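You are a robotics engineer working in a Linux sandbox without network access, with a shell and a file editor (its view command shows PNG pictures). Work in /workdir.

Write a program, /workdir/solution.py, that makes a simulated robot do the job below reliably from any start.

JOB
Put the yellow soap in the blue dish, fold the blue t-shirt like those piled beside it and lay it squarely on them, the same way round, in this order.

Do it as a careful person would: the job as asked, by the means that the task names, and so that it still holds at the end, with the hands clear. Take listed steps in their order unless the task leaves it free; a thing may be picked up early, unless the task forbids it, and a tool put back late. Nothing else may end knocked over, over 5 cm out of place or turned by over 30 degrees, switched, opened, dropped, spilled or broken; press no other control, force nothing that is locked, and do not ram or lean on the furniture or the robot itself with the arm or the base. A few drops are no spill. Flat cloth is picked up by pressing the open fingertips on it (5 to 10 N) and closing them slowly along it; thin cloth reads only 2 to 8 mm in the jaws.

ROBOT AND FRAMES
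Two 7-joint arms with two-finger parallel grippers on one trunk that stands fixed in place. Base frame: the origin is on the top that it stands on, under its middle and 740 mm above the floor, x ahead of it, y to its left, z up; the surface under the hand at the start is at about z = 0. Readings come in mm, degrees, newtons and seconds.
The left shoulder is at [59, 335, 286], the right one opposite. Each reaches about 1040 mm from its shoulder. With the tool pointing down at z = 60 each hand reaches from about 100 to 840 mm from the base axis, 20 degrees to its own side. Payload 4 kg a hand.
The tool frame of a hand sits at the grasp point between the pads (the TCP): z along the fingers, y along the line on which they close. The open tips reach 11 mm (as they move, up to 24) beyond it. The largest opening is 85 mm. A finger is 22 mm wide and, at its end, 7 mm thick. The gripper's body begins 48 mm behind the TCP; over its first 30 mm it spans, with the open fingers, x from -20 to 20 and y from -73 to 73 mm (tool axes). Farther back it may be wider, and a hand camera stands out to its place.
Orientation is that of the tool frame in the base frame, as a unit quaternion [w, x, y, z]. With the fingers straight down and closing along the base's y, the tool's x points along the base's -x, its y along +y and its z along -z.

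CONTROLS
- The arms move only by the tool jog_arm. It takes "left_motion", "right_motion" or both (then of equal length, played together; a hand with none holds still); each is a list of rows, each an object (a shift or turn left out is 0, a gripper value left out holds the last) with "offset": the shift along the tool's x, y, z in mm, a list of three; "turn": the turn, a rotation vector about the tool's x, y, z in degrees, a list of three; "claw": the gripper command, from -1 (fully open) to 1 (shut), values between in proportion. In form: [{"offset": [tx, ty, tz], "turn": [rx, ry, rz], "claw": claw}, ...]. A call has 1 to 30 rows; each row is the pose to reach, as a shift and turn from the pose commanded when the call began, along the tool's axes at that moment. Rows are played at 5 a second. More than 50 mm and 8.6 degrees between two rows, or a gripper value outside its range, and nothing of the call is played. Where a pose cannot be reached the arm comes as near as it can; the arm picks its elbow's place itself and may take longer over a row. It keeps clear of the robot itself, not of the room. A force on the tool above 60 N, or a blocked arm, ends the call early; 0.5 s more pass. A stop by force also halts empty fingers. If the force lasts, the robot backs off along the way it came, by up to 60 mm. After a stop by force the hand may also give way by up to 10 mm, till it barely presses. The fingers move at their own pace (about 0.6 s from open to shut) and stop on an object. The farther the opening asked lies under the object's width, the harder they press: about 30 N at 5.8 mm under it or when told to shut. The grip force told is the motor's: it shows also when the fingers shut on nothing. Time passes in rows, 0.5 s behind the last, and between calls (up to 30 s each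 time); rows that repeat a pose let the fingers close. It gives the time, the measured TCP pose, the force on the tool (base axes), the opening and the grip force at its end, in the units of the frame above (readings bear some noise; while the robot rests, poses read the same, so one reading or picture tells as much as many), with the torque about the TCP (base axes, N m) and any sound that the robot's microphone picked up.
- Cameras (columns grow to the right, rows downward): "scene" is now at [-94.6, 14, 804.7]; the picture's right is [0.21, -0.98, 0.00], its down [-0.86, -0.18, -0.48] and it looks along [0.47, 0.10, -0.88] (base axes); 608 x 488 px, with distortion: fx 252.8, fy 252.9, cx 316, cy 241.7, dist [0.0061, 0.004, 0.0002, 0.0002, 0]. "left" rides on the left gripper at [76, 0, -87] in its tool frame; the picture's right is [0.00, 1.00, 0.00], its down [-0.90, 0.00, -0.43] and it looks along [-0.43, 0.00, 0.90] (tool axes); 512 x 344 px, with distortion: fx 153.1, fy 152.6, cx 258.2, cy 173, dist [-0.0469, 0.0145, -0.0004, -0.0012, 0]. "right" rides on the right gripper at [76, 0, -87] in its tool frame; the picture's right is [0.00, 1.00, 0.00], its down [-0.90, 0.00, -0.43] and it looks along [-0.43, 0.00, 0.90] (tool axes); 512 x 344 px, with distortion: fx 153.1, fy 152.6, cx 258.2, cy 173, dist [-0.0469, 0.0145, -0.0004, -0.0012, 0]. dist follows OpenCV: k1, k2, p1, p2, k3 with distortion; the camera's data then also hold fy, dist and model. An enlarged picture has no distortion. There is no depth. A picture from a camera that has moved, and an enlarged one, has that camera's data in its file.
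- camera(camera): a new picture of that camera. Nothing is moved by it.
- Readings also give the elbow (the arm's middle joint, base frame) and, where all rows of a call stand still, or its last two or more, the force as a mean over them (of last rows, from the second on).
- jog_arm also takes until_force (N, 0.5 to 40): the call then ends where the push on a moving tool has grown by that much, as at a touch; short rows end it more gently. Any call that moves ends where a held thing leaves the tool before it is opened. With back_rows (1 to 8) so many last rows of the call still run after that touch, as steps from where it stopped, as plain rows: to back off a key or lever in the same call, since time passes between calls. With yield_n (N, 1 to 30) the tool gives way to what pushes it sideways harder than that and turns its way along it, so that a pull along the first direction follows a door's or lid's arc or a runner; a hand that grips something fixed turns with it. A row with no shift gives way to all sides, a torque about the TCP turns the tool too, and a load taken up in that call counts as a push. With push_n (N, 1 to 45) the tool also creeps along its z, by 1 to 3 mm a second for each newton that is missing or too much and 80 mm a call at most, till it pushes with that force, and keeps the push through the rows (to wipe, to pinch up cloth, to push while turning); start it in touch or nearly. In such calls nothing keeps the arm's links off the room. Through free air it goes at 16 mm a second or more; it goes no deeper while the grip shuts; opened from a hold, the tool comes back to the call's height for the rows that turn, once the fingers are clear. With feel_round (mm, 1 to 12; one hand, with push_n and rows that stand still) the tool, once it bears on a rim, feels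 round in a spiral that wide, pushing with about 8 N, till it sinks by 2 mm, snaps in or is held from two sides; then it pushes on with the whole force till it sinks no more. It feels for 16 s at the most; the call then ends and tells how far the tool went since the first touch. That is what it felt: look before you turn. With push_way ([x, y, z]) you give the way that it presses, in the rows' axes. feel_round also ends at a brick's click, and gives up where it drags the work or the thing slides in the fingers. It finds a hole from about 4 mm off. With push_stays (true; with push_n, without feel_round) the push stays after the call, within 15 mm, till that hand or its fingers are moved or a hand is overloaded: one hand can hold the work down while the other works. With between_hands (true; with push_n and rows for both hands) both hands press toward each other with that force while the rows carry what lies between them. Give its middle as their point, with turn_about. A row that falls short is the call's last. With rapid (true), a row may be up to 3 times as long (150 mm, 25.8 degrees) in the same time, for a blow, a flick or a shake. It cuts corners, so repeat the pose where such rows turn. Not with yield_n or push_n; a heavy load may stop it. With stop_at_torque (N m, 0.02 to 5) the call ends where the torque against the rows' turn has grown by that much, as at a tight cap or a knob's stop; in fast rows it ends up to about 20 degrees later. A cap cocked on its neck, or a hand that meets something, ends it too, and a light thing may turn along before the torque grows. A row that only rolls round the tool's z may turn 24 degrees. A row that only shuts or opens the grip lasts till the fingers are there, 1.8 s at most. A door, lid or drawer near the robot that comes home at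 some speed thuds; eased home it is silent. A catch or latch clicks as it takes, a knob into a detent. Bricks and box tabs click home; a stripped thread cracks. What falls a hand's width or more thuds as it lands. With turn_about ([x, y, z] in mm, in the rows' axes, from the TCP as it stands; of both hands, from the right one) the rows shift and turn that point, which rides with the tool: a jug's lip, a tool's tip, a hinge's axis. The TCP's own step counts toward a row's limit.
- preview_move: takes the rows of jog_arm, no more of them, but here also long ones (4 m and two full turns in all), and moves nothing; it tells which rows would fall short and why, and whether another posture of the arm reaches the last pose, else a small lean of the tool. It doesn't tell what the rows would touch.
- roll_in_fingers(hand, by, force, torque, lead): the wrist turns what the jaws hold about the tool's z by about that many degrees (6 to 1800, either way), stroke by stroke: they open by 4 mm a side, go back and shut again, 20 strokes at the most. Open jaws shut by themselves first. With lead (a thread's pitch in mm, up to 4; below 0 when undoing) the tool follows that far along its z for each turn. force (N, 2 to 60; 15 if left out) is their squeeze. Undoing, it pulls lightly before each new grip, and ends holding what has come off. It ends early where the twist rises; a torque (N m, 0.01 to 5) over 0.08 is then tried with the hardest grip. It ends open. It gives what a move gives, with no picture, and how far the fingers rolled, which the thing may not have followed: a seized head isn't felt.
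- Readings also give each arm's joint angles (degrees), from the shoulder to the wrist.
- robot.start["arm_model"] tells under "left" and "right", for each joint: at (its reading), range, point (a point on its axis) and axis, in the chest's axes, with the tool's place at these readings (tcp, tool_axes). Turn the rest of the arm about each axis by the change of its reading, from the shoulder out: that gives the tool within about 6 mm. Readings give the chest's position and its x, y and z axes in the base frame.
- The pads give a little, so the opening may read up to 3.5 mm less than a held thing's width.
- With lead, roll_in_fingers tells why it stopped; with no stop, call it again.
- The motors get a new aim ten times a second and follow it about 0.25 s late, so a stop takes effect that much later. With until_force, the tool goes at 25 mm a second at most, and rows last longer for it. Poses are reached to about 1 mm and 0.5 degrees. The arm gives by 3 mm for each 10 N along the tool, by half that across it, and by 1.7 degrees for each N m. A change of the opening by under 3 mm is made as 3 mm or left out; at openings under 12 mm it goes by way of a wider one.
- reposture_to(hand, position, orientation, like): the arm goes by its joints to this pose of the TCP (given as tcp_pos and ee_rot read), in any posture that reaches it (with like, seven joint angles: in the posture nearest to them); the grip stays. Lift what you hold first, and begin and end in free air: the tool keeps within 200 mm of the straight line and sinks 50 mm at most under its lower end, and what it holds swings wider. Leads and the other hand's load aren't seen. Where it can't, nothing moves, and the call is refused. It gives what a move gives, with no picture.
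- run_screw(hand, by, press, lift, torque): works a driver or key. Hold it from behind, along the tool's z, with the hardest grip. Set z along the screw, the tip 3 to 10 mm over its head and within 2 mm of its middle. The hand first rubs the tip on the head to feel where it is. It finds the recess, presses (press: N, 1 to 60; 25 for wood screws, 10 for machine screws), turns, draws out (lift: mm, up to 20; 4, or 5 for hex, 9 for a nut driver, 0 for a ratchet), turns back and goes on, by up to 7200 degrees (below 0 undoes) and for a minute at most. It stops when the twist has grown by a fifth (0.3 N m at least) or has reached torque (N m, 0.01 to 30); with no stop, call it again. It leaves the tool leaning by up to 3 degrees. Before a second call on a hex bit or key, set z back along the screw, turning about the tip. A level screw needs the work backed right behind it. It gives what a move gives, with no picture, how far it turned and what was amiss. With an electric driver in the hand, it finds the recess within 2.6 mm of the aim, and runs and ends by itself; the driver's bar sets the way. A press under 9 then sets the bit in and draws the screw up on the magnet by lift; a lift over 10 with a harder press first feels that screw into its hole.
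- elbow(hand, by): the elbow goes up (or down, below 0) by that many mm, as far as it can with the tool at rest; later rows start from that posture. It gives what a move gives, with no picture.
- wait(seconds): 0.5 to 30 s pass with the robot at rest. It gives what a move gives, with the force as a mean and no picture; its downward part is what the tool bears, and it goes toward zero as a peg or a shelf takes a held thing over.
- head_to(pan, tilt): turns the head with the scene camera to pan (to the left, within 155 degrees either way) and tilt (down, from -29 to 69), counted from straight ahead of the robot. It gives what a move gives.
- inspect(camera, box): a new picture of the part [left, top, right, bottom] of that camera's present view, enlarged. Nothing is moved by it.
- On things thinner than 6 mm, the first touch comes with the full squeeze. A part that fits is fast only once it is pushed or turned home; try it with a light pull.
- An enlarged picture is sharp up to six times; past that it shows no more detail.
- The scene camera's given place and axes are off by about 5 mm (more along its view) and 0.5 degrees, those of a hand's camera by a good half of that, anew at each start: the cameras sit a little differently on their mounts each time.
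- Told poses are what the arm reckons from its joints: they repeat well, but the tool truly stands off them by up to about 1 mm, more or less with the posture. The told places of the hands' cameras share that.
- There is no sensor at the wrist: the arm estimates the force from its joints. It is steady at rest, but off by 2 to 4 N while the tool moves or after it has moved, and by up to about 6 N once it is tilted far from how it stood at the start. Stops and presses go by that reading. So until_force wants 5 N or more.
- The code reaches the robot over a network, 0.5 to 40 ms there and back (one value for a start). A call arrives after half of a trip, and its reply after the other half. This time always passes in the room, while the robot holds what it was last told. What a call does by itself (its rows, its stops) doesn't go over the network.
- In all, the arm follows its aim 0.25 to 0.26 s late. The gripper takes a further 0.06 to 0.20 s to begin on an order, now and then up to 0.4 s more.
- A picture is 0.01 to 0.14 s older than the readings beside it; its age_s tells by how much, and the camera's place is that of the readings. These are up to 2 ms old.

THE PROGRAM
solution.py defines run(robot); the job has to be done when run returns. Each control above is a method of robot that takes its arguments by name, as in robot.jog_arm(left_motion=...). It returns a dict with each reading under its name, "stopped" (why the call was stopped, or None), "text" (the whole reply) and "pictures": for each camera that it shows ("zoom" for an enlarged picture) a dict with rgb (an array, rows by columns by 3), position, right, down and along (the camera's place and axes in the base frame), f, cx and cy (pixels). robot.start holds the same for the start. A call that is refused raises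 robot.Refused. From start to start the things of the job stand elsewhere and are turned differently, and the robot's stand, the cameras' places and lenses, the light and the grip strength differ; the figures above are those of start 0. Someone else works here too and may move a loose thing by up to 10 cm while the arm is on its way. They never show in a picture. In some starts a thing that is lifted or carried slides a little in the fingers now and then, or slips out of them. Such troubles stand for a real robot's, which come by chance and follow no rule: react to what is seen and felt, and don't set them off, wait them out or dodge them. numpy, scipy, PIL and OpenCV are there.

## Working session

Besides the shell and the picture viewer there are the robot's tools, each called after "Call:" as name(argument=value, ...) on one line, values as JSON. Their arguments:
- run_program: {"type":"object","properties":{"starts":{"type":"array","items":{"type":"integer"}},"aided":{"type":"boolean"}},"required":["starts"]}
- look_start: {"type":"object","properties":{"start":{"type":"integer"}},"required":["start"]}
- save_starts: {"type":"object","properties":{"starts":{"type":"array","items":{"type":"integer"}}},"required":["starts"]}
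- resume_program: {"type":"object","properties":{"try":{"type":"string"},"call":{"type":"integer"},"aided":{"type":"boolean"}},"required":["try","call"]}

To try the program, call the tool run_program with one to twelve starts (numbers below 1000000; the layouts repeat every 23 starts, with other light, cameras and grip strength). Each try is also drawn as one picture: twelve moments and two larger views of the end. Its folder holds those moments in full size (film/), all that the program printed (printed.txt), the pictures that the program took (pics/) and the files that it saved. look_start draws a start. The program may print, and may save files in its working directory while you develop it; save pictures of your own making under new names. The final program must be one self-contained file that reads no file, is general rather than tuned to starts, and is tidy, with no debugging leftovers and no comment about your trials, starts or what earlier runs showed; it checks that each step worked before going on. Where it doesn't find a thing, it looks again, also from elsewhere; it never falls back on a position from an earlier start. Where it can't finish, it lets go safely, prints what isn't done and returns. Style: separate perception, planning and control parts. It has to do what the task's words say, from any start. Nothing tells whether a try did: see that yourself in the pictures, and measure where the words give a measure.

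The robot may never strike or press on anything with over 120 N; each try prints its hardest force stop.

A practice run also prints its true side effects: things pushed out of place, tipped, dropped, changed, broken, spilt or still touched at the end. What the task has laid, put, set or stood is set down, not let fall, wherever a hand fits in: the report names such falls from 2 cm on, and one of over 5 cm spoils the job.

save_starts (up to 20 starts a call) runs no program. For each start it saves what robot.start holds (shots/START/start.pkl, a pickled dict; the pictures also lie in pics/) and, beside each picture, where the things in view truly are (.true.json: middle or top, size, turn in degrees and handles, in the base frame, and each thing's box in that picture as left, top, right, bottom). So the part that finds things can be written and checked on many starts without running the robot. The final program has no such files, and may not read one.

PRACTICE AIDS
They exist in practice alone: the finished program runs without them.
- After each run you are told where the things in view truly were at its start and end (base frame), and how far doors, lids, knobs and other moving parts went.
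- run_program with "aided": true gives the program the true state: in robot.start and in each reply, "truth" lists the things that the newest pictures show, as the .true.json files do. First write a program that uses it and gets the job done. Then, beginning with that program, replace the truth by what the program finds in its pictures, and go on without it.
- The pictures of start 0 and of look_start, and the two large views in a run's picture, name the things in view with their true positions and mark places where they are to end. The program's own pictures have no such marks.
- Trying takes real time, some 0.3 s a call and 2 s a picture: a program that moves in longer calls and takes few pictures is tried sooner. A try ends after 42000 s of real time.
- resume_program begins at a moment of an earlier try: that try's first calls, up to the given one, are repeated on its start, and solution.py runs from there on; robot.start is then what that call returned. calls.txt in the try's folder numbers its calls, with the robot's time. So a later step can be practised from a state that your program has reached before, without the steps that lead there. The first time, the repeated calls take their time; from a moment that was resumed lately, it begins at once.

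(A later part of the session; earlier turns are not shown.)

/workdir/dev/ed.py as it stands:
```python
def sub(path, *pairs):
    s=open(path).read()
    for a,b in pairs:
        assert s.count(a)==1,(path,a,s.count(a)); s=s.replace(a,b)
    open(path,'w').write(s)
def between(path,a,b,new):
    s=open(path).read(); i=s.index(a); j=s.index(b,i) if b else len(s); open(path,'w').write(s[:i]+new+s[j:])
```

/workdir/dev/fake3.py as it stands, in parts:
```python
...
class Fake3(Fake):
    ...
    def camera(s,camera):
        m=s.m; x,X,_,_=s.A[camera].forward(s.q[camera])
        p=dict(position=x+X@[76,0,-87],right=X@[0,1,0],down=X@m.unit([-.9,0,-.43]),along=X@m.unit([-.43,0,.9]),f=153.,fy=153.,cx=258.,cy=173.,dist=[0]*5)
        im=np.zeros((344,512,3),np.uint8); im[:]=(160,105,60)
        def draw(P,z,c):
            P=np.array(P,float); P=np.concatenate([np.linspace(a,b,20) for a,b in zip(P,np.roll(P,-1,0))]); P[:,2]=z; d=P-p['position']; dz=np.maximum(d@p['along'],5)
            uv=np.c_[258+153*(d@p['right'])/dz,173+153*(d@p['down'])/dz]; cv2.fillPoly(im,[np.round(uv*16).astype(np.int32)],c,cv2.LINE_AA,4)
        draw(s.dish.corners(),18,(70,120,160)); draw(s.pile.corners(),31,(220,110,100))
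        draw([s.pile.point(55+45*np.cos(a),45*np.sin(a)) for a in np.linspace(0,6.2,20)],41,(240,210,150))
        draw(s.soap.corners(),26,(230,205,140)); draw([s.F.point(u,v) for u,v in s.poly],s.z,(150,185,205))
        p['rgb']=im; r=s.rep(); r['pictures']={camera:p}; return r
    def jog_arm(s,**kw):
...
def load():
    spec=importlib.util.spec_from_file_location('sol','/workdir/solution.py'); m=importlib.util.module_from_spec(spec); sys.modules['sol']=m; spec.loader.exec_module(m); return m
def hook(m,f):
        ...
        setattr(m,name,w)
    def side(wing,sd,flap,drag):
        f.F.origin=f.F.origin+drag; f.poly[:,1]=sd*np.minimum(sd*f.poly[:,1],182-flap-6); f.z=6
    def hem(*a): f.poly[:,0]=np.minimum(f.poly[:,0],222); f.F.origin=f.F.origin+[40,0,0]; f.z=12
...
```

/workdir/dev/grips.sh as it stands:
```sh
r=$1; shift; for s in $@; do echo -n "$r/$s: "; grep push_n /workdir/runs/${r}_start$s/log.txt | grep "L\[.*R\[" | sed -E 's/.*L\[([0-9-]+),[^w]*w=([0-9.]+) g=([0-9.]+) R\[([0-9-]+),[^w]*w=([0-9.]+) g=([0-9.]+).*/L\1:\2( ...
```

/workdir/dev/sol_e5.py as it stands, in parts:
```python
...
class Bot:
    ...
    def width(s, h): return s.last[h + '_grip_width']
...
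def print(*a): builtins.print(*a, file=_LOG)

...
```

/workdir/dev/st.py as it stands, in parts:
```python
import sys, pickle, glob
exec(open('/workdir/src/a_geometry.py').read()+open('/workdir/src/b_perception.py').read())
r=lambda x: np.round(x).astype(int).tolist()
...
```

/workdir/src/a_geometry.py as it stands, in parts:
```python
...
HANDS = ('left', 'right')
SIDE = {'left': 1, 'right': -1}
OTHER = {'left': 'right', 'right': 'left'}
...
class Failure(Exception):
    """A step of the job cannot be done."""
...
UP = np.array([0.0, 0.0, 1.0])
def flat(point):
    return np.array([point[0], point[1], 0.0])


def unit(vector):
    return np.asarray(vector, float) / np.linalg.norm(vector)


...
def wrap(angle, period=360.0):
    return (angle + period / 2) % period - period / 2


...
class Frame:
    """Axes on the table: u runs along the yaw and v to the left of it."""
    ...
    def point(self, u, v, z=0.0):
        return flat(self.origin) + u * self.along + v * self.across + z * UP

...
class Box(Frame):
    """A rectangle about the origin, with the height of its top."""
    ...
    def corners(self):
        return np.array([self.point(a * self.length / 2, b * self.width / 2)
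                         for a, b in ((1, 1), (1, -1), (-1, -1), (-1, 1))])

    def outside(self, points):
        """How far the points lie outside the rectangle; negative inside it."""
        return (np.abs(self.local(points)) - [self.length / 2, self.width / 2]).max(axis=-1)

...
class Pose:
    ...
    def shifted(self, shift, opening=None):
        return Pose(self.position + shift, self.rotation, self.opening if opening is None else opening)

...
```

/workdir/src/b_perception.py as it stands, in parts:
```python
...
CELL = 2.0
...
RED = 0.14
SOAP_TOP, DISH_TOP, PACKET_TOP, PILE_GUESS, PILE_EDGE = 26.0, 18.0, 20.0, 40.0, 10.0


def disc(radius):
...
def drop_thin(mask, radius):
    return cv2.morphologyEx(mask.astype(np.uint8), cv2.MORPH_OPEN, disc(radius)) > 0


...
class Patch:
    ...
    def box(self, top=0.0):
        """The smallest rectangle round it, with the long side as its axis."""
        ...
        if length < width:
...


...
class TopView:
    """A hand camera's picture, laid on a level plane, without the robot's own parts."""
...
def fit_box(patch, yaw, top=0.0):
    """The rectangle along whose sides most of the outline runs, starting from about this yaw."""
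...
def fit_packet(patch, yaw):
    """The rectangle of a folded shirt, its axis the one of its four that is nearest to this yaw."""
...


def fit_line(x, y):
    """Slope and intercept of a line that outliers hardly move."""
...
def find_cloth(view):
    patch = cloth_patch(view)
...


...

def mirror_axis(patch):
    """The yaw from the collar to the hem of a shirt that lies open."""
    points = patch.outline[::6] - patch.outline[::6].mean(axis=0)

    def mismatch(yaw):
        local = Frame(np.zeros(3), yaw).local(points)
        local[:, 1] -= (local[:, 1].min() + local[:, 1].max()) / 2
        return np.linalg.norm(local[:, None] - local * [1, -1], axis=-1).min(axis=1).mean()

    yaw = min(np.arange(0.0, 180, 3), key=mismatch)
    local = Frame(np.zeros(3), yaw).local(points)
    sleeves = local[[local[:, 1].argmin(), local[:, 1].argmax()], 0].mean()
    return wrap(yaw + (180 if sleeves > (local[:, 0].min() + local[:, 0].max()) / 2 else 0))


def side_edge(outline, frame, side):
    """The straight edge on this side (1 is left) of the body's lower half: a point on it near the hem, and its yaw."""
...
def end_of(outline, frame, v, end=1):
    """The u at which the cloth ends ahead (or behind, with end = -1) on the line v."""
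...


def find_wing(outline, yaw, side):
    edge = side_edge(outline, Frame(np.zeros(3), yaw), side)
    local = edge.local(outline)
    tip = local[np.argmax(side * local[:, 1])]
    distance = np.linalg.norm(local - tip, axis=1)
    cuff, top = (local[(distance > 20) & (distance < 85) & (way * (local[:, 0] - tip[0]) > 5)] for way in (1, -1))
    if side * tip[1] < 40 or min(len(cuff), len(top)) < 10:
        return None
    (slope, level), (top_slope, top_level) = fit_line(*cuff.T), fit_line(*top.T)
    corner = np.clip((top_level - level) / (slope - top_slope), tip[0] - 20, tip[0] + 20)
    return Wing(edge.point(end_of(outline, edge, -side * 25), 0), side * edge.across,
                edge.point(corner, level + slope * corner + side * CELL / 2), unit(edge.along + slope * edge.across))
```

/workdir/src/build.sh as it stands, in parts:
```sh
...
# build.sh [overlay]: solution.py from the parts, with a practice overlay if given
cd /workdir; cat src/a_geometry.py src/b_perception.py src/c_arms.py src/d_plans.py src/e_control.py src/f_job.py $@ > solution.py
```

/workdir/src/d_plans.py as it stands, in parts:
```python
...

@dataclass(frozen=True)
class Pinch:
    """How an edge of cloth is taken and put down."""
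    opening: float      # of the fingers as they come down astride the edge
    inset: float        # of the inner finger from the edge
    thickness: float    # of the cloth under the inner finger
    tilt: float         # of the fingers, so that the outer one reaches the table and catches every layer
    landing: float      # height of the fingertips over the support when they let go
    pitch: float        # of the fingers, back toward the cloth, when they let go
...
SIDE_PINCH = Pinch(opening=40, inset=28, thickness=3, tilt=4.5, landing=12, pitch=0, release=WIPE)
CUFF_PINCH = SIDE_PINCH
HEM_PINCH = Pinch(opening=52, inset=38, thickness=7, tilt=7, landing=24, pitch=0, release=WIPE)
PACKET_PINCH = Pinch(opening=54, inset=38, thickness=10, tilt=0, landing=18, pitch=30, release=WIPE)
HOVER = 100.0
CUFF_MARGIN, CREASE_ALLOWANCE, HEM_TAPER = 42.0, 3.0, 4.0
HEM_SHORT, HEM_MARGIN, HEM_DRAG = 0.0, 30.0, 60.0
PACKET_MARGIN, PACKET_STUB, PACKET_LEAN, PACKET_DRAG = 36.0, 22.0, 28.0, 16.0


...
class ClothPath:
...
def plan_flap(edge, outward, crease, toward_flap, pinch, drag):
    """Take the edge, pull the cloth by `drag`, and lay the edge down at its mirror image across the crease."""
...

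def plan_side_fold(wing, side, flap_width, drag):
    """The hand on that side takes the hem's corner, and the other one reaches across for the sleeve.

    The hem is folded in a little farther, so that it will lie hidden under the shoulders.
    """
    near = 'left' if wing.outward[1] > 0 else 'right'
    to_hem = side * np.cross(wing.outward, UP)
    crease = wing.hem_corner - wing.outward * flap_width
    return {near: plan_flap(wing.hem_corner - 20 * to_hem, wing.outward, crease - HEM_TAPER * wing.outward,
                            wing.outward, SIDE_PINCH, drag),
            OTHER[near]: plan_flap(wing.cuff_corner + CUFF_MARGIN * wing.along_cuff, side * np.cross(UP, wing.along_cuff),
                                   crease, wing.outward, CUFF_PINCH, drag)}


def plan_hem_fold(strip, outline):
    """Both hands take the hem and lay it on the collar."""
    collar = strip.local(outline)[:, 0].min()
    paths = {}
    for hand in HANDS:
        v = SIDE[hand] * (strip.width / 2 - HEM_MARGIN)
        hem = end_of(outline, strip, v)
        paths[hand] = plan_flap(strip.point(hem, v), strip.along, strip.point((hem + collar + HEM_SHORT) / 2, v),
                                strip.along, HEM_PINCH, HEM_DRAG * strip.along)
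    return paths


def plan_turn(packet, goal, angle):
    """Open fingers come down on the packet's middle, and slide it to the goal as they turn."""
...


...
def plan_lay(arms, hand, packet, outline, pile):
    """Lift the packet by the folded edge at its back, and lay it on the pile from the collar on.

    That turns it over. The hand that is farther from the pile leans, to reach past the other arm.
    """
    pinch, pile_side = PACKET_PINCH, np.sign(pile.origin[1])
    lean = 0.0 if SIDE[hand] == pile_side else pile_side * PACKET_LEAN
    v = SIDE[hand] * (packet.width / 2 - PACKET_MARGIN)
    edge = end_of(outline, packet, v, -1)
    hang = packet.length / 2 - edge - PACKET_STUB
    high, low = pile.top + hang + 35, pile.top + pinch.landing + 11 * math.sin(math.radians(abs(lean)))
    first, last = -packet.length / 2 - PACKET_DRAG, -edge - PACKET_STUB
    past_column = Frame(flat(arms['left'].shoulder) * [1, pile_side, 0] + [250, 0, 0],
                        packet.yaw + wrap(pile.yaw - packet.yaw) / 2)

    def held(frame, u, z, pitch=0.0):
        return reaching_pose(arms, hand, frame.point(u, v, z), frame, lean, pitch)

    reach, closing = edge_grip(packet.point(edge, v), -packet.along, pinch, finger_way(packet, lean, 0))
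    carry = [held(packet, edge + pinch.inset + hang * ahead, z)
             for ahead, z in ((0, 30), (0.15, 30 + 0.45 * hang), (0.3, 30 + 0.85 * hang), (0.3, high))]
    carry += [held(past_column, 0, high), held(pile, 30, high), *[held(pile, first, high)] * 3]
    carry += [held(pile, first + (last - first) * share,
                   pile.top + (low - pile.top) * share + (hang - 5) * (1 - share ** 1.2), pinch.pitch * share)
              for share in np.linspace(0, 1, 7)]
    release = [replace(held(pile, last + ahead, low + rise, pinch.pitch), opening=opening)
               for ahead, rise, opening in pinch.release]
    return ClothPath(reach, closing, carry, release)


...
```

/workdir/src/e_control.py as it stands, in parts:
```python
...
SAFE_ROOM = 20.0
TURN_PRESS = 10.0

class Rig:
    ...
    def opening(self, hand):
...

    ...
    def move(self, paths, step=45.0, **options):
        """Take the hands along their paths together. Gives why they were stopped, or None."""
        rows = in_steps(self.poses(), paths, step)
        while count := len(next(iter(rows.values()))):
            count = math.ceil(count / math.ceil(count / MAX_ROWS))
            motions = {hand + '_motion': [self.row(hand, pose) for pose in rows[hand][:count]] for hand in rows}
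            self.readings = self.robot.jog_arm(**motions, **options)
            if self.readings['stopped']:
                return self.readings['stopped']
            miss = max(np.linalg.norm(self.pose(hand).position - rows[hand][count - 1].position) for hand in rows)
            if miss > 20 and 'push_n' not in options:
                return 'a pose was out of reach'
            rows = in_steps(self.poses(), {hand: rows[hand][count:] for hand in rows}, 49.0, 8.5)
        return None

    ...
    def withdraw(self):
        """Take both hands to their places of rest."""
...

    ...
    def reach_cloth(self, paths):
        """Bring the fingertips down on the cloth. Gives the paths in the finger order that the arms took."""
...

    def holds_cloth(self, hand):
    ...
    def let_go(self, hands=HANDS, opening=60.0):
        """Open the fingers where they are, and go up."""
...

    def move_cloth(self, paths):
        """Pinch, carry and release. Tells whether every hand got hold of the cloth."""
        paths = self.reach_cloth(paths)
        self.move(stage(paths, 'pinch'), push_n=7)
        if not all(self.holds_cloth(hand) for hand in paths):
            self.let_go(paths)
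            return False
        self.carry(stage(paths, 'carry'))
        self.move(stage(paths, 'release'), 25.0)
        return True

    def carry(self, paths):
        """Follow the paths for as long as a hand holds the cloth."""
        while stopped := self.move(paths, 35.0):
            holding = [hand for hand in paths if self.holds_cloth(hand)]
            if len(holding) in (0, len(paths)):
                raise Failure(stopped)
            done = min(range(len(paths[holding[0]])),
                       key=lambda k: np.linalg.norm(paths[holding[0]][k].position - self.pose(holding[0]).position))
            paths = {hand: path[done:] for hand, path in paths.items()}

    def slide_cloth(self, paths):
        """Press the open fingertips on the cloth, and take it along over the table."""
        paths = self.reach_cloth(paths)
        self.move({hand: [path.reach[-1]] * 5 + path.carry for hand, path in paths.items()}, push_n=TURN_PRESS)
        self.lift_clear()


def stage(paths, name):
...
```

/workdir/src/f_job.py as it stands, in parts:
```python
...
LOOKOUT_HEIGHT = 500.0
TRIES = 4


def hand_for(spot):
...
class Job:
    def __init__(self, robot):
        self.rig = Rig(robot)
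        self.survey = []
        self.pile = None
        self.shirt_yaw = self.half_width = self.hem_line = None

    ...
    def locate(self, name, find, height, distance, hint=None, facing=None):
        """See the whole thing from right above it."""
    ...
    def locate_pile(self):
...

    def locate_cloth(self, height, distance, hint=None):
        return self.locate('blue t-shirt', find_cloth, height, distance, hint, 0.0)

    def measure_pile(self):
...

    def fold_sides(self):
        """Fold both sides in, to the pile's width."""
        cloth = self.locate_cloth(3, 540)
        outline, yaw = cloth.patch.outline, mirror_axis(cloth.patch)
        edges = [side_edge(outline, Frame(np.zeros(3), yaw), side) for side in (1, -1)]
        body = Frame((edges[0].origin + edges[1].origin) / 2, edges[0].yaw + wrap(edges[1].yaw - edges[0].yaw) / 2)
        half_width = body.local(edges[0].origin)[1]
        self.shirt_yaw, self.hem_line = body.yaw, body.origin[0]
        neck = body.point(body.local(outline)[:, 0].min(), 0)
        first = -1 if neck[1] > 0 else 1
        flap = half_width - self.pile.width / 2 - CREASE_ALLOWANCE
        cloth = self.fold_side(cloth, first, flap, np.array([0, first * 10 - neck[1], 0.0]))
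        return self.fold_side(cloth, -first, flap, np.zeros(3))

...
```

View /workdir/dev/m.png

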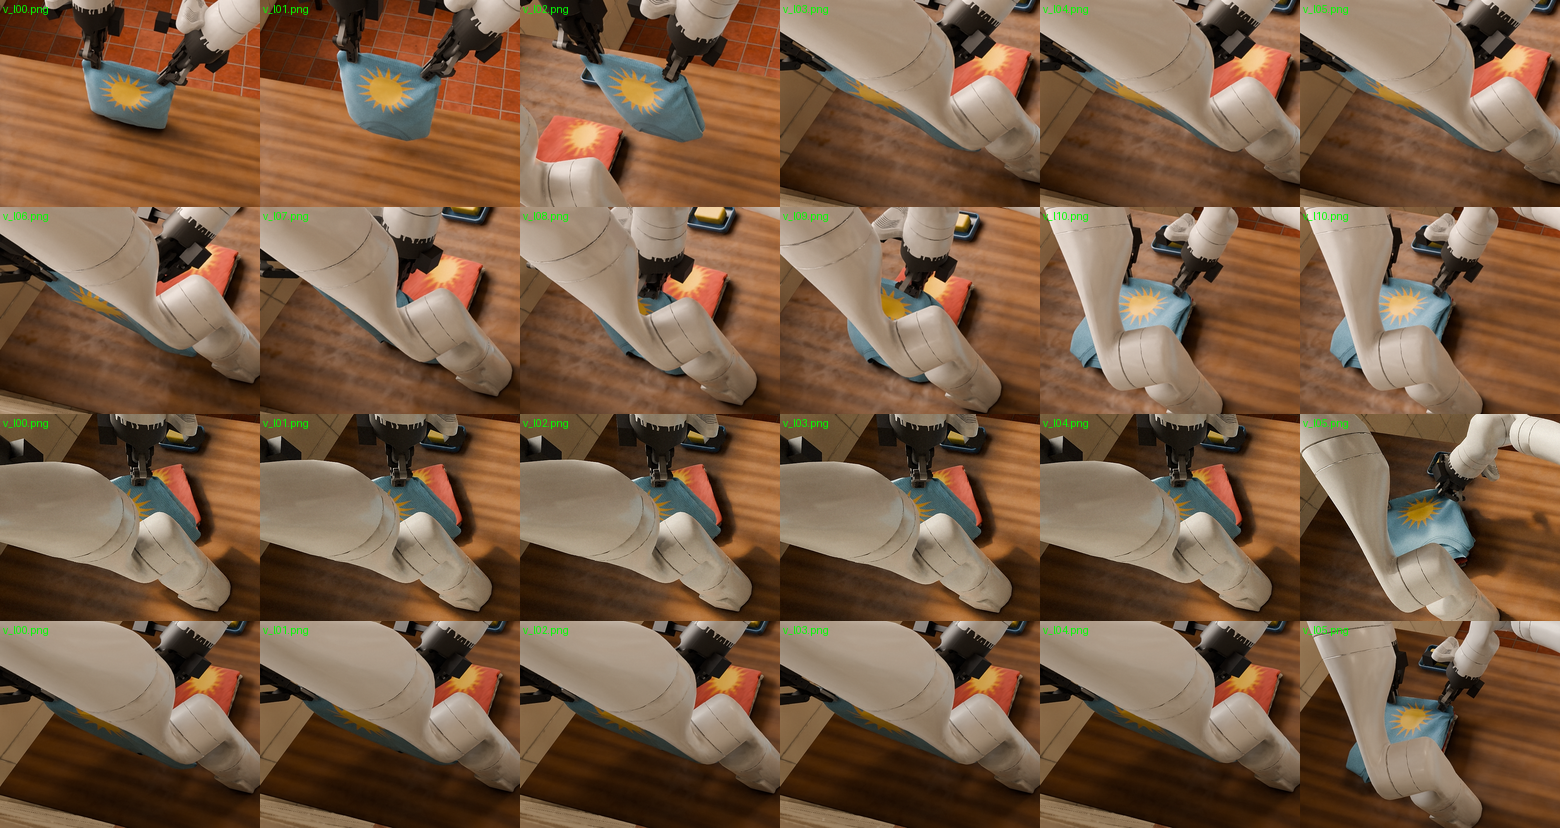

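```bash
cd /workdir
python - <<'EOF'
exec(open('dev/ed.py').read())
between('src/b_perception.py','@dataclass\nclass Wing:','def mirror_axis','''@dataclass
class Edge:
    """A point on the cloth's edge, and the way out across it."""
    point: np.ndarray
    outward: np.ndarray


''')
between('src/b_perception.py','def find_wing(',None,'''def find_hem_corner(outline, yaw, side):
    """The side edge next to the hem."""
    edge = side_edge(outline, Frame(np.zeros(3), yaw), side)
    return Edge(edge.point(end_of(outline, edge, -side * 25) - CORNER_MARGIN, 0), side * edge.across)


def find_cuff(outline, yaw, side):
    """The cuff next to its upper corner, if a sleeve stands out on this side."""
    edge = side_edge(outline, Frame(np.zeros(3), yaw), side)
    local = edge.local(outline)
    tip = local[np.argmax(side * local[:, 1])]
    distance = np.linalg.norm(local - tip, axis=1)
    cuff, top = (local[(distance > 20) & (distance < 85) & (way * (local[:, 0] - tip[0]) > 5)] for way in (1, -1))
    if side * tip[1] < 40 or min(len(cuff), len(top)) < 10:
        return None
    (slope, level), (top_slope, top_level) = fit_line(*cuff.T), fit_line(*top.T)
    corner = np.clip((top_level - level) / (slope - top_slope), tip[0] - 20, tip[0] + 20)
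    along = unit(edge.along + slope * edge.across)
    return Edge(edge.point(corner, level + slope * corner + side * CELL / 2) + CUFF_MARGIN * along,
                side * np.cross(UP, along))


def shows_print(packet, sighting):
    """Whether the shirt's print lies on top, in the half ahead of the packet's middle."""
    view = sighting.view
    cells = view.cells[drop_thin(sighting.patch.mask & (view.blueness < np.median(view.blueness[sighting.patch.mask]) - 0.2), 14)]
    return len(cells) * CELL ** 2 > 1200 and packet.local(cells.mean(axis=0))[0] > 0
''')
sub('src/b_perception.py',('26.0, 18.0, 20.0, 40.0, 10.0\n','26.0, 18.0, 20.0, 40.0, 10.0\nCORNER_MARGIN, CUFF_MARGIN = 20.0, 42.0\n'))
between('src/d_plans.py','def plan_side_fold','def plan_hem_fold','''def plan_side_fold(hem_corner, cuff, crease, side, drag):
    """The hand on that side takes the hem's corner, and the other one reaches across for the sleeve.

    What lies folded already is left alone. The hem goes in a little farther, so that it will lie hidden.
    """
    outward = side * crease.across
    near = 'left' if outward[1] > 0 else 'right'
    grips = {near: (hem_corner, crease.origin - HEM_TAPER * outward), OTHER[near]: (cuff, crease.origin)}
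    return {hand: plan_flap(edge.point, edge.outward, line, outward, SIDE_PINCH, drag)
            for hand, (edge, line) in grips.items() if edge and (edge.point - line) @ outward > SIDE_PINCH.inset + 10}


''')
sub('src/d_plans.py',('CUFF_PINCH = SIDE_PINCH\n',''),('CUFF_MARGIN, CREASE_ALLOWANCE, HEM_TAPER = 42.0, 3.0, 4.0','CREASE_ALLOWANCE, HEM_TAPER = 3.0, 4.0'),
('28.0, 16.0\n','28.0, 4.0\nLAY_RISE, LAY_BULGE = 15.0, 1.3\n'),
('(hang - 5) * (1 - share ** 1.2)','(hang + LAY_RISE) * (1 - share ** LAY_BULGE)'),
('*[held(pile, first, high)] * 3]','*[held(pile, first, high)] * 7]'))
between('src/e_control.py','    def carry(self','    def slide_cloth','''    def carry(self, paths):
        """Follow the paths for as long as a hand holds the cloth, leaving out poses that cannot be reached."""
        while stopped := self.move(paths, 35.0):
            holding = [hand for hand in paths if self.holds_cloth(hand)]
            if not holding:
                return
            if len(holding) == len(paths) and stopped != OUT_OF_REACH:
                raise Failure(stopped)
            done = 1 + np.argmin([np.linalg.norm(pose.position - self.pose(holding[0]).position)
                                  for pose in paths[holding[0]]])
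            if done == len(paths[holding[0]]):
                return
            paths = {hand: path[done:] for hand, path in paths.items()}

''')
between('src/e_control.py','    def move_cloth(self','    def carry(self','''    def set_down(self):
        """Lower whatever a hand still holds until it rests, and let go of it."""
        holding = [hand for hand in HANDS if self.opening(hand) > 1.0 and self.readings[hand + '_finger_force'] > 1.5]
        if holding:
            depth = min(self.pose(hand).position[2] for hand in holding) - 30
            self.move({hand: [self.pose(hand).shifted(-max(depth, 0) * UP)] for hand in holding}, 5.0, until_force=6)
            self.let_go(holding)

    def move_cloth(self, paths):
        """Pinch, carry and release. Where a hand gets no good hold, the cloth stays where it is."""
        paths = self.reach_cloth(paths)
        self.move(stage(paths, 'pinch'), push_n=PINCH_PRESS)
        if all(self.holds_cloth(hand) for hand in paths):
            self.carry(stage(paths, 'carry'))
            if any(self.holds_cloth(hand) for hand in paths):
                self.move(stage(paths, 'release'), 25.0)
                return
        self.let_go(paths)

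''')
sub('src/e_control.py',("return 'a pose was out of reach'","return OUT_OF_REACH"),('TURN_PRESS = 10.0','PINCH_PRESS, TURN_PRESS = 7.0, 10.0\nOUT_OF_REACH = \'a pose was out of reach\''))
between('src/f_job.py','    def fold_sides(self):',None,'''    def fold_shirt(self):
        self.fold_sides()
        self.fold_hem()

    def fold_sides(self):
        """Fold both sides in, to the pile's width. The first fold also draws the shirt in between the arms."""
        outline = self.locate_cloth(3, 540).outline
        yaw = mirror_axis(outline)
        left, right = (side_edge(outline, Frame(np.zeros(3), yaw), side) for side in (1, -1))
        body = Frame((left.origin + right.origin) / 2, left.yaw + wrap(right.yaw - left.yaw) / 2)
        self.shirt_yaw, self.hem_line = body.yaw, body.origin[0]
        neck = body.point(body.local(outline)[:, 0].min(), 0)
        first = -1 if neck[1] > 0 else 1
        flap = body.local(left.origin)[1] - self.pile.width / 2 - CREASE_ALLOWANCE
        self.fold_side(first, flap, first * 10 - neck[1])
        self.fold_side(-first, flap, 0.0)

    def fold_side(self, side, flap, drag):
        """Fold in a flap this wide, having drawn the shirt to the left by `drag`."""
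        def edge_on(which):
            edge = side_edge(self.cloth.patch.outline, Frame(np.zeros(3), self.shirt_yaw), which)
            return Frame(edge.point(-self.pile.length, 0), edge.yaw)

        remaining = edge_on(-side).local(edge_on(side).origin)[1] - side * flap
        goal = edge_on(-side).origin[1] + drag
        for _ in range(TRIES):
            outline, far = self.cloth.patch.outline, edge_on(-side)
            shift = np.array([0, goal - far.origin[1] if drag else 0, 0])
            paths = plan_side_fold(find_hem_corner(outline, self.shirt_yaw, side), find_cuff(outline, self.shirt_yaw, side),
                                   Frame(far.point(0, remaining), far.yaw), side, shift)
            if not paths:
                return
            self.rig.move_cloth(paths)
            self.locate_cloth(6, 540, far.point(0, remaining / 2) + shift)
        raise Failure('a side of the shirt did not stay folded')

    def fold_hem(self):
        for _ in range(TRIES):
            strip = fit_box(self.cloth.patch, self.shirt_yaw)
            self.rig.move_cloth(plan_hem_fold(strip, self.cloth.patch.outline))
            outline = self.locate_cloth(12, 380, strip.point(HEM_DRAG - strip.length / 4, 0)).outline
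            self.shirt_yaw = strip.yaw
            if np.ptp(strip.local(outline)[:, 0]) < 1.4 * self.pile.length:
                return
        raise Failure('the hem did not stay folded')

    def pile_shirt(self):
        self.turn_packet()
        self.lay_packet()
        self.check_packet()

    def turn_packet(self):
        """Turn the folded shirt on the table, so that its folded edge faces the robot."""
        hand = OTHER[hand_for(self.pile.origin)]
        packet = fit_packet(self.cloth.patch, self.shirt_yaw)
        goal = np.array([self.hem_line - packet.length / 2 - 10, 100 * np.sign(self.pile.origin[1]), 0])
        angle = -SIDE[hand] * 180 - packet.yaw
        for _ in range(TRIES):
            self.rig.slide_cloth({hand: plan_turn(packet, goal, angle)})
            packet = fit_packet(self.locate_cloth(12, 380, goal), -0.1 * angle)
            angle, self.shirt_yaw = -packet.yaw, packet.yaw
            if abs(angle) < 15 and np.linalg.norm(packet.origin - goal) < 40:
                return
        raise Failure('the folded shirt could not be turned')

    def lay_packet(self):
        for _ in range(TRIES):
            self.locate_pile()
            packet, outline = fit_packet(self.cloth.patch, self.shirt_yaw), self.cloth.patch.outline
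            self.rig.move_cloth({hand: plan_lay(self.rig.arms, hand, packet, outline, self.pile) for hand in HANDS})
            self.locate_cloth(self.pile.top + 12, 330, self.pile.origin, facing=None)
            if self.pile.outside(self.cloth.box.origin) < 0:
                return
            if np.linalg.norm(fit_packet(self.locate_cloth(12, 380, packet.origin), packet.yaw).origin - packet.origin) > 50:
                raise Failure('the folded shirt slipped out on the way')
        raise Failure('the folded shirt could not be gripped')

    def check_packet(self):
        packet = fit_packet(self.cloth.patch, self.pile.yaw)
        if not shows_print(packet, self.cloth):
            raise Failure('it does not lie the same way round as the others')
        if np.abs(self.pile.outside(packet.corners())).max() > EDGE_TOLERANCE:
            raise Failure('its edges are off those of the pile')
        if packet.outside(self.cloth.patch.outline).max() > STICKING_OUT:
            raise Failure('a part of it sticks out')


def run(robot):
    job = Job(robot)
    steps = [('putting the soap in the dish', job.put_soap_in_dish), ('folding the t-shirt', job.fold_shirt),
             ('laying the t-shirt squarely on the pile', job.pile_shirt)]
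    try:
        while steps:
            steps[0][1]()
            steps.pop(0)
    except (Failure, robot.Refused) as why:
        print(f"Not done: {', '.join(name for name, _ in steps)} ({why}).")
    finally:
        job.rig.set_down()
        job.rig.withdraw()
''')
sub('src/f_job.py',('''    def locate_cloth(self, height, distance, hint=None):
        return self.locate('blue t-shirt', find_cloth, height, distance, hint, 0.0)
''','''    def locate_cloth(self, height, distance, hint=None, facing=0.0):
        self.cloth = self.locate('blue t-shirt', find_cloth, height, distance, hint, facing)
        return self.cloth.patch
'''),('self.pile = None\n        self.shirt_yaw = self.half_width = self.hem_line = None','self.pile = self.cloth = self.shirt_yaw = self.hem_line = None'),
('TRIES = 4\n','TRIES = 4\nEDGE_TOLERANCE, STICKING_OUT = 25.0, 15.0\n'))
sub('src/b_perception.py',('def mirror_axis(patch):','def mirror_axis(outline):'),('patch.outline[::6] - patch.outline[::6].mean(axis=0)','outline[::6] - outline[::6].mean(axis=0)'))
sub('dev/fake3.py',('def side(wing,sd,flap,drag):\n        f.F.origin=f.F.origin+drag; f.poly[:,1]=sd*np.minimum(sd*f.poly[:,1],182-flap-6); f.z=6','def side(hc,cuff,crease,sd,drag):\n        lim=sd*f.F.local(crease.origin)[1]; f.F.origin=f.F.origin+0.7*drag; f.poly[:,1]=sd*np.minimum(sd*f.poly[:,1],lim); f.z=6'),
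("        p['rgb']=im;","        if s.z>50: draw([s.pile.point(55+45*np.cos(a),45*np.sin(a)) for a in np.linspace(0,6.2,20)],55,(240,210,150))\n        p['rgb']=im;"))
EOF
cat > dev/chk.py <<'EOF'
"""chk.py RUN starts: the program's own final check on saved pictures"""
import sys, pickle, glob
exec(open('/workdir/src/a_geometry.py').read()+open('/workdir/src/b_perception.py').read())
r=lambda x: np.round(x).astype(int).tolist()
for s in sys.argv[2:]:
    fs=sorted(glob.glob(f'/workdir/runs/{sys.argv[1]}_start{s}/cloth*.pkl'),key=lambda f:int(f.split('cloth')[-1][:-4]))
    D=pickle.load(open(fs[-1],'rb')); pi=D['truth']['folded red t-shirt']; P=Box(flat(pi['centre']),pi['yaw']-90,233,210)
    S=find_cloth(TopView(D['picture'],D['balls'],55)); b=fit_packet(S.patch,P.yaw); L=P.local(S.patch.outline)
    print(s,'print',shows_print(b,S),'off',r(P.local(b.origin)),'yaw',r(b.yaw-P.yaw),'LW',r([b.length,b.width]),'corners',r(P.outside(b.corners())),'stick',r(b.outside(S.patch.outline).max()),'extent-true n/f/r/l',r([-L[:,0].min()-122,L[:,0].max()-122,-L[:,1].min()-107.5,L[:,1].max()-107.5]),'fill',round(S.patch.area/(S.patch.box().length*S.patch.box().width),2))
EOF
python dev/chk.py 016 0 1 2 3 4 5 6 8 9 10 11; python dev/chk.py 013 0 1 2 3 4 5 6 7 8 9 10 11
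python - <<'EOF'
import json
for s in range(12,20):
    T={}
    for c in ['scene','left','right']:
        for t in json.load(open(f'/workdir/shots/{s}/pics/000_{c}.true.json'))['things']: T[t['name']]=t
    p=T['folded red t-shirt']; print(s,p['centre'],p['yaw']-90,T['yellow soap']['centre'],T['blue t-shirt'].get('neck'))
EOF
```

```text
0 print True off [4, 4] yaw -2 LW [245, 219] corners [13, 7, 5, 11] stick 11 extent-true n/f/r/l [10, 5, 1, 14] fill 0.89
1 print True off [9, 6] yaw 1 LW [239, 218] corners [12, 14, 1, 7] stick 10 extent-true n/f/r/l [-1, 7, 5, 14] fill 0.87
2 print True off [1, -4] yaw 1 LW [241, 224] corners [6, 8, 14, 6] stick 10 extent-true n/f/r/l [7, 0, 17, 4] fill 0.89
3 print True off [-2, 1] yaw 0 LW [241, 219] corners [5, 4, 6, 6] stick 9 extent-true n/f/r/l [10, 0, 6, 13] fill 0.87
4 print True off [6, 1] yaw 1 LW [242, 223] corners [10, 13, 8, 5] stick 7 extent-true n/f/r/l [0, 8, 10, 11] fill 0.88
5 print True off [18, -15] yaw 9 LW [237, 228] corners [11, 37, 42, 0] stick 14 extent-true n/f/r/l [-4, 24, 37, -6] fill 0.85
6 print True off [4, 3] yaw 0 LW [239, 227] corners [11, 7, 5, 11] stick 10 extent-true n/f/r/l [3, 3, 11, 14] fill 0.88
8 print True off [8, -2] yaw 1 LW [247, 218] corners [13, 17, 8, 1] stick 10 extent-true n/f/r/l [4, 11, 7, 4] fill 0.89
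9 print True off [2, -2] yaw 4 LW [244, 227] corners [15, 15, 19, 12] stick 12 extent-true n/f/r/l [12, 4, 14, 13] fill 0.86
10 print True off [7, 14] yaw -2 LW [250, 239] corners [24, 11, 6, 34] stick 15 extent-true n/f/r/l [1, 15, 9, 36] fill 0.86
11 print True off [10, 1] yaw -2 LW [240, 218] corners [18, 9, -2, 10] stick 13 extent-true n/f/r/l [-1, 11, 2, 14] fill 0.88
0 print True off [-2, 9] yaw -5 LW [245, 223] corners [13, 7, 17, 26] stick 16 extent-true n/f/r/l [23, 5, -1, 22] fill 0.88
1 print True off [1, 7] yaw -3 LW [242, 219] corners [12, 5, 10, 18] stick 11 extent-true n/f/r/l [9, 6, 2, 18] fill 0.88
2 print True off [0, -1] yaw -3 LW [239, 208] corners [8, 5, 8, 3] stick 10 extent-true n/f/r/l [3, 2, 4, 1] fill 0.88
3 print True off [0, 5] yaw -3 LW [246, 216] corners [12, 4, 12, 14] stick 10 extent-true n/f/r/l [9, 4, 1, 14] fill 0.87
4 print True off [5, 6] yaw 2 LW [244, 223] corners [16, 14, 4, 8] stick 9 extent-true n/f/r/l [4, 5, 7, 16] fill 0.88
5 print True off [7, -11] yaw 5 LW [239, 228] corners [7, 19, 29, 4] stick 9 extent-true n/f/r/l [3, 9, 32, -1] fill 0.89
6 print True off [3, 7] yaw -7 LW [239, 191] corners [16, -3, 11, 11] stick 12 extent-true n/f/r/l [4, 2, -15, 5] fill 0.87
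7 print True off [2, -1] yaw -3 LW [245, 226] corners [14, 15, 9, 13] stick 19 extent-true n/f/r/l [7, 12, 24, 10] fill 0.84
8 print True off [13, 2] yaw 2 LW [242, 219] corners [14, 21, 7, 3] stick 14 extent-true n/f/r/l [1, 14, 5, 14] fill 0.85
9 print True off [-2, -1] yaw -5 LW [241, 194] corners [10, 3, 14, 2] stick 11 extent-true n/f/r/l [12, 3, -7, -4] fill 0.87
10 print True off [2, 11] yaw -5 LW [247, 234] corners [18, 11, 15, 33] stick 15 extent-true n/f/r/l [8, 8, 7, 29] fill 0.87
11 print True off [4, 0] yaw 1 LW [248, 213] corners [9, 14, 4, 5] stick 9 extent-true n/f/r/l [8, 7, 5, 6] fill 0.88
12 [243.0, 542.0, 31.0] -23.0 [507.0, 430.0, 15.0] [78.0, 54.0, 2.0]
13 [252.0, 561.0, 31.0] -30.0 [497.0, 340.0, 15.0] [78.0, 54.0, 2.0]
14 [220.0, 522.0, 31.0] 15.0 [470.0, 434.0, 15.0] [78.0, 54.0, 2.0]
15 [268.0, 560.0, 31.0] -20.0 [362.0, 315.0, 15.0] [78.0, 54.0, 2.0]
16 [227.0, 518.0, 31.0] -6.0 [478.0, 393.0, 15.0] [78.0, 54.0, 2.0]
17 [247.0, 552.0, 31.0] 23.0 [522.0, 422.0, 15.0] [78.0, 54.0, 2.0]
18 [238.0, 541.0, 31.0] 11.0 [520.0, 395.0, 15.0] [78.0, 54.0, 2.0]
19 [248.0, 544.0, 31.0] 15.0 [530.0, 360.0, 15.0] [78.0, 54.0, 2.0]
```

```bash
cd /workdir; ls; wc -l src/*; cat src/build.sh; cat src/a_geometry.py
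```

```text
dev
pics
runs
shots
solution.py
src
start0
  132 src/a_geometry.py
  282 src/b_perception.py
    3 src/build.sh
  177 src/c_arms.py
  166 src/d_plans.py
  177 src/e_control.py
  225 src/f_job.py
 1162 total
#!/bin/sh
# build.sh [overlay]: solution.py from the parts, with a practice overlay if given
cd /workdir; cat src/a_geometry.py src/b_perception.py src/c_arms.py src/d_plans.py src/e_control.py src/f_job.py $@ > solution.py
"""Put the soap in the dish, fold the t-shirt and lay it on the pile.

The parts, in order: geometry, perception, planning, control, and the steps of the job.
Lengths are in mm and angles in degrees, in the base frame; the table top is z = 0.
"""
import itertools
import math
from dataclasses import dataclass, replace

import cv2
import numpy as np
from scipy.spatial.transform import Rotation

HANDS = ('left', 'right')
SIDE = {'left': 1, 'right': -1}
OTHER = {'left': 'right', 'right': 'left'}
FULL_OPENING = 85.0


class Failure(Exception):
    """A step of the job cannot be done."""


# ======================================================================== geometry

UP = np.array([0.0, 0.0, 1.0])


def flat(point):
    return np.array([point[0], point[1], 0.0])


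def unit(vector):
    return np.asarray(vector, float) / np.linalg.norm(vector)


def heading(angle):
    return np.array([math.cos(math.radians(angle)), math.sin(math.radians(angle)), 0.0])


def azimuth(vector):
    return math.degrees(math.atan2(vector[1], vector[0]))


def wrap(angle, period=360.0):
    return (angle + period / 2) % period - period / 2


def turn(axis, angle):
    return Rotation.from_rotvec(np.asarray(axis, float) * angle, degrees=True)


@dataclass
class Frame:
    """Axes on the table: u runs along the yaw and v to the left of it."""
    origin: np.ndarray
    yaw: float

    @property
    def along(self):
        return heading(self.yaw)

    @property
    def across(self):
        return heading(self.yaw + 90)

    def point(self, u, v, z=0.0):
        return flat(self.origin) + u * self.along + v * self.across + z * UP

    def local(self, points):
        return (np.asarray(points)[..., :2] - self.origin[:2]) @ np.array([self.along[:2], self.across[:2]]).T


@dataclass
class Box(Frame):
    """A rectangle about the origin, with the height of its top."""
    length: float = 0.0
    width: float = 0.0
    top: float = 0.0

    def corners(self):
        return np.array([self.point(a * self.length / 2, b * self.width / 2)
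                         for a, b in ((1, 1), (1, -1), (-1, -1), (-1, 1))])

    def outside(self, points):
        """How far the points lie outside the rectangle; negative inside it."""
        return (np.abs(self.local(points)) - [self.length / 2, self.width / 2]).max(axis=-1)

    def facing(self, yaw):
        """The same rectangle, its axis reversed if that brings it nearer to this yaw."""
        return replace(self, yaw=yaw + wrap(self.yaw - yaw, 180))


@dataclass
class Pose:
    """A pose of the TCP, with the opening to ask for (None keeps the last)."""
    position: np.ndarray
    rotation: Rotation
    opening: float = None

    def shifted(self, shift, opening=None):
        return Pose(self.position + shift, self.rotation, self.opening if opening is None else opening)

    def flipped(self):
        """The same grip with the two fingers exchanged."""
        return replace(self, rotation=self.rotation * turn(UP, 180))


def fingertip_pose(tip, closing, opening, pointing=-UP):
    """The pose that has the middle of the fingertips at `tip`, closing along `closing`."""
    x = unit(np.cross(closing, pointing))
    rotation = Rotation.from_matrix(np.array([x, np.cross(pointing, x), pointing]).T)
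    beyond_tcp = 24.3 - 13.3 * (opening / FULL_OPENING) ** 2.2
    return Pose(tip - beyond_tcp * pointing, rotation, opening)


def in_steps(starts, paths, step, step_turn=8.0):
    """Cut the hands' paths (equally many poses each) into rows that are played together."""
    rows = {hand: [] for hand in paths}
    now = dict(starts)
    for goals in zip(*paths.values()):
        legs = {hand: (goal, goal.position - now[hand].position,
                       (now[hand].rotation.inv() * goal.rotation).as_rotvec(degrees=True))
                for hand, goal in zip(paths, goals)}
        count = max(1, *(math.ceil(max(np.linalg.norm(shift) / step, np.linalg.norm(twist) / step_turn))
                         for _, shift, twist in legs.values()))
        for hand, (goal, shift, twist) in legs.items():
            rows[hand] += [Pose(now[hand].position + shift * k / count,
                                now[hand].rotation * turn(twist, k / count), goal.opening)
                           for k in range(1, count + 1)]
            now[hand] = goal
    return rows
```

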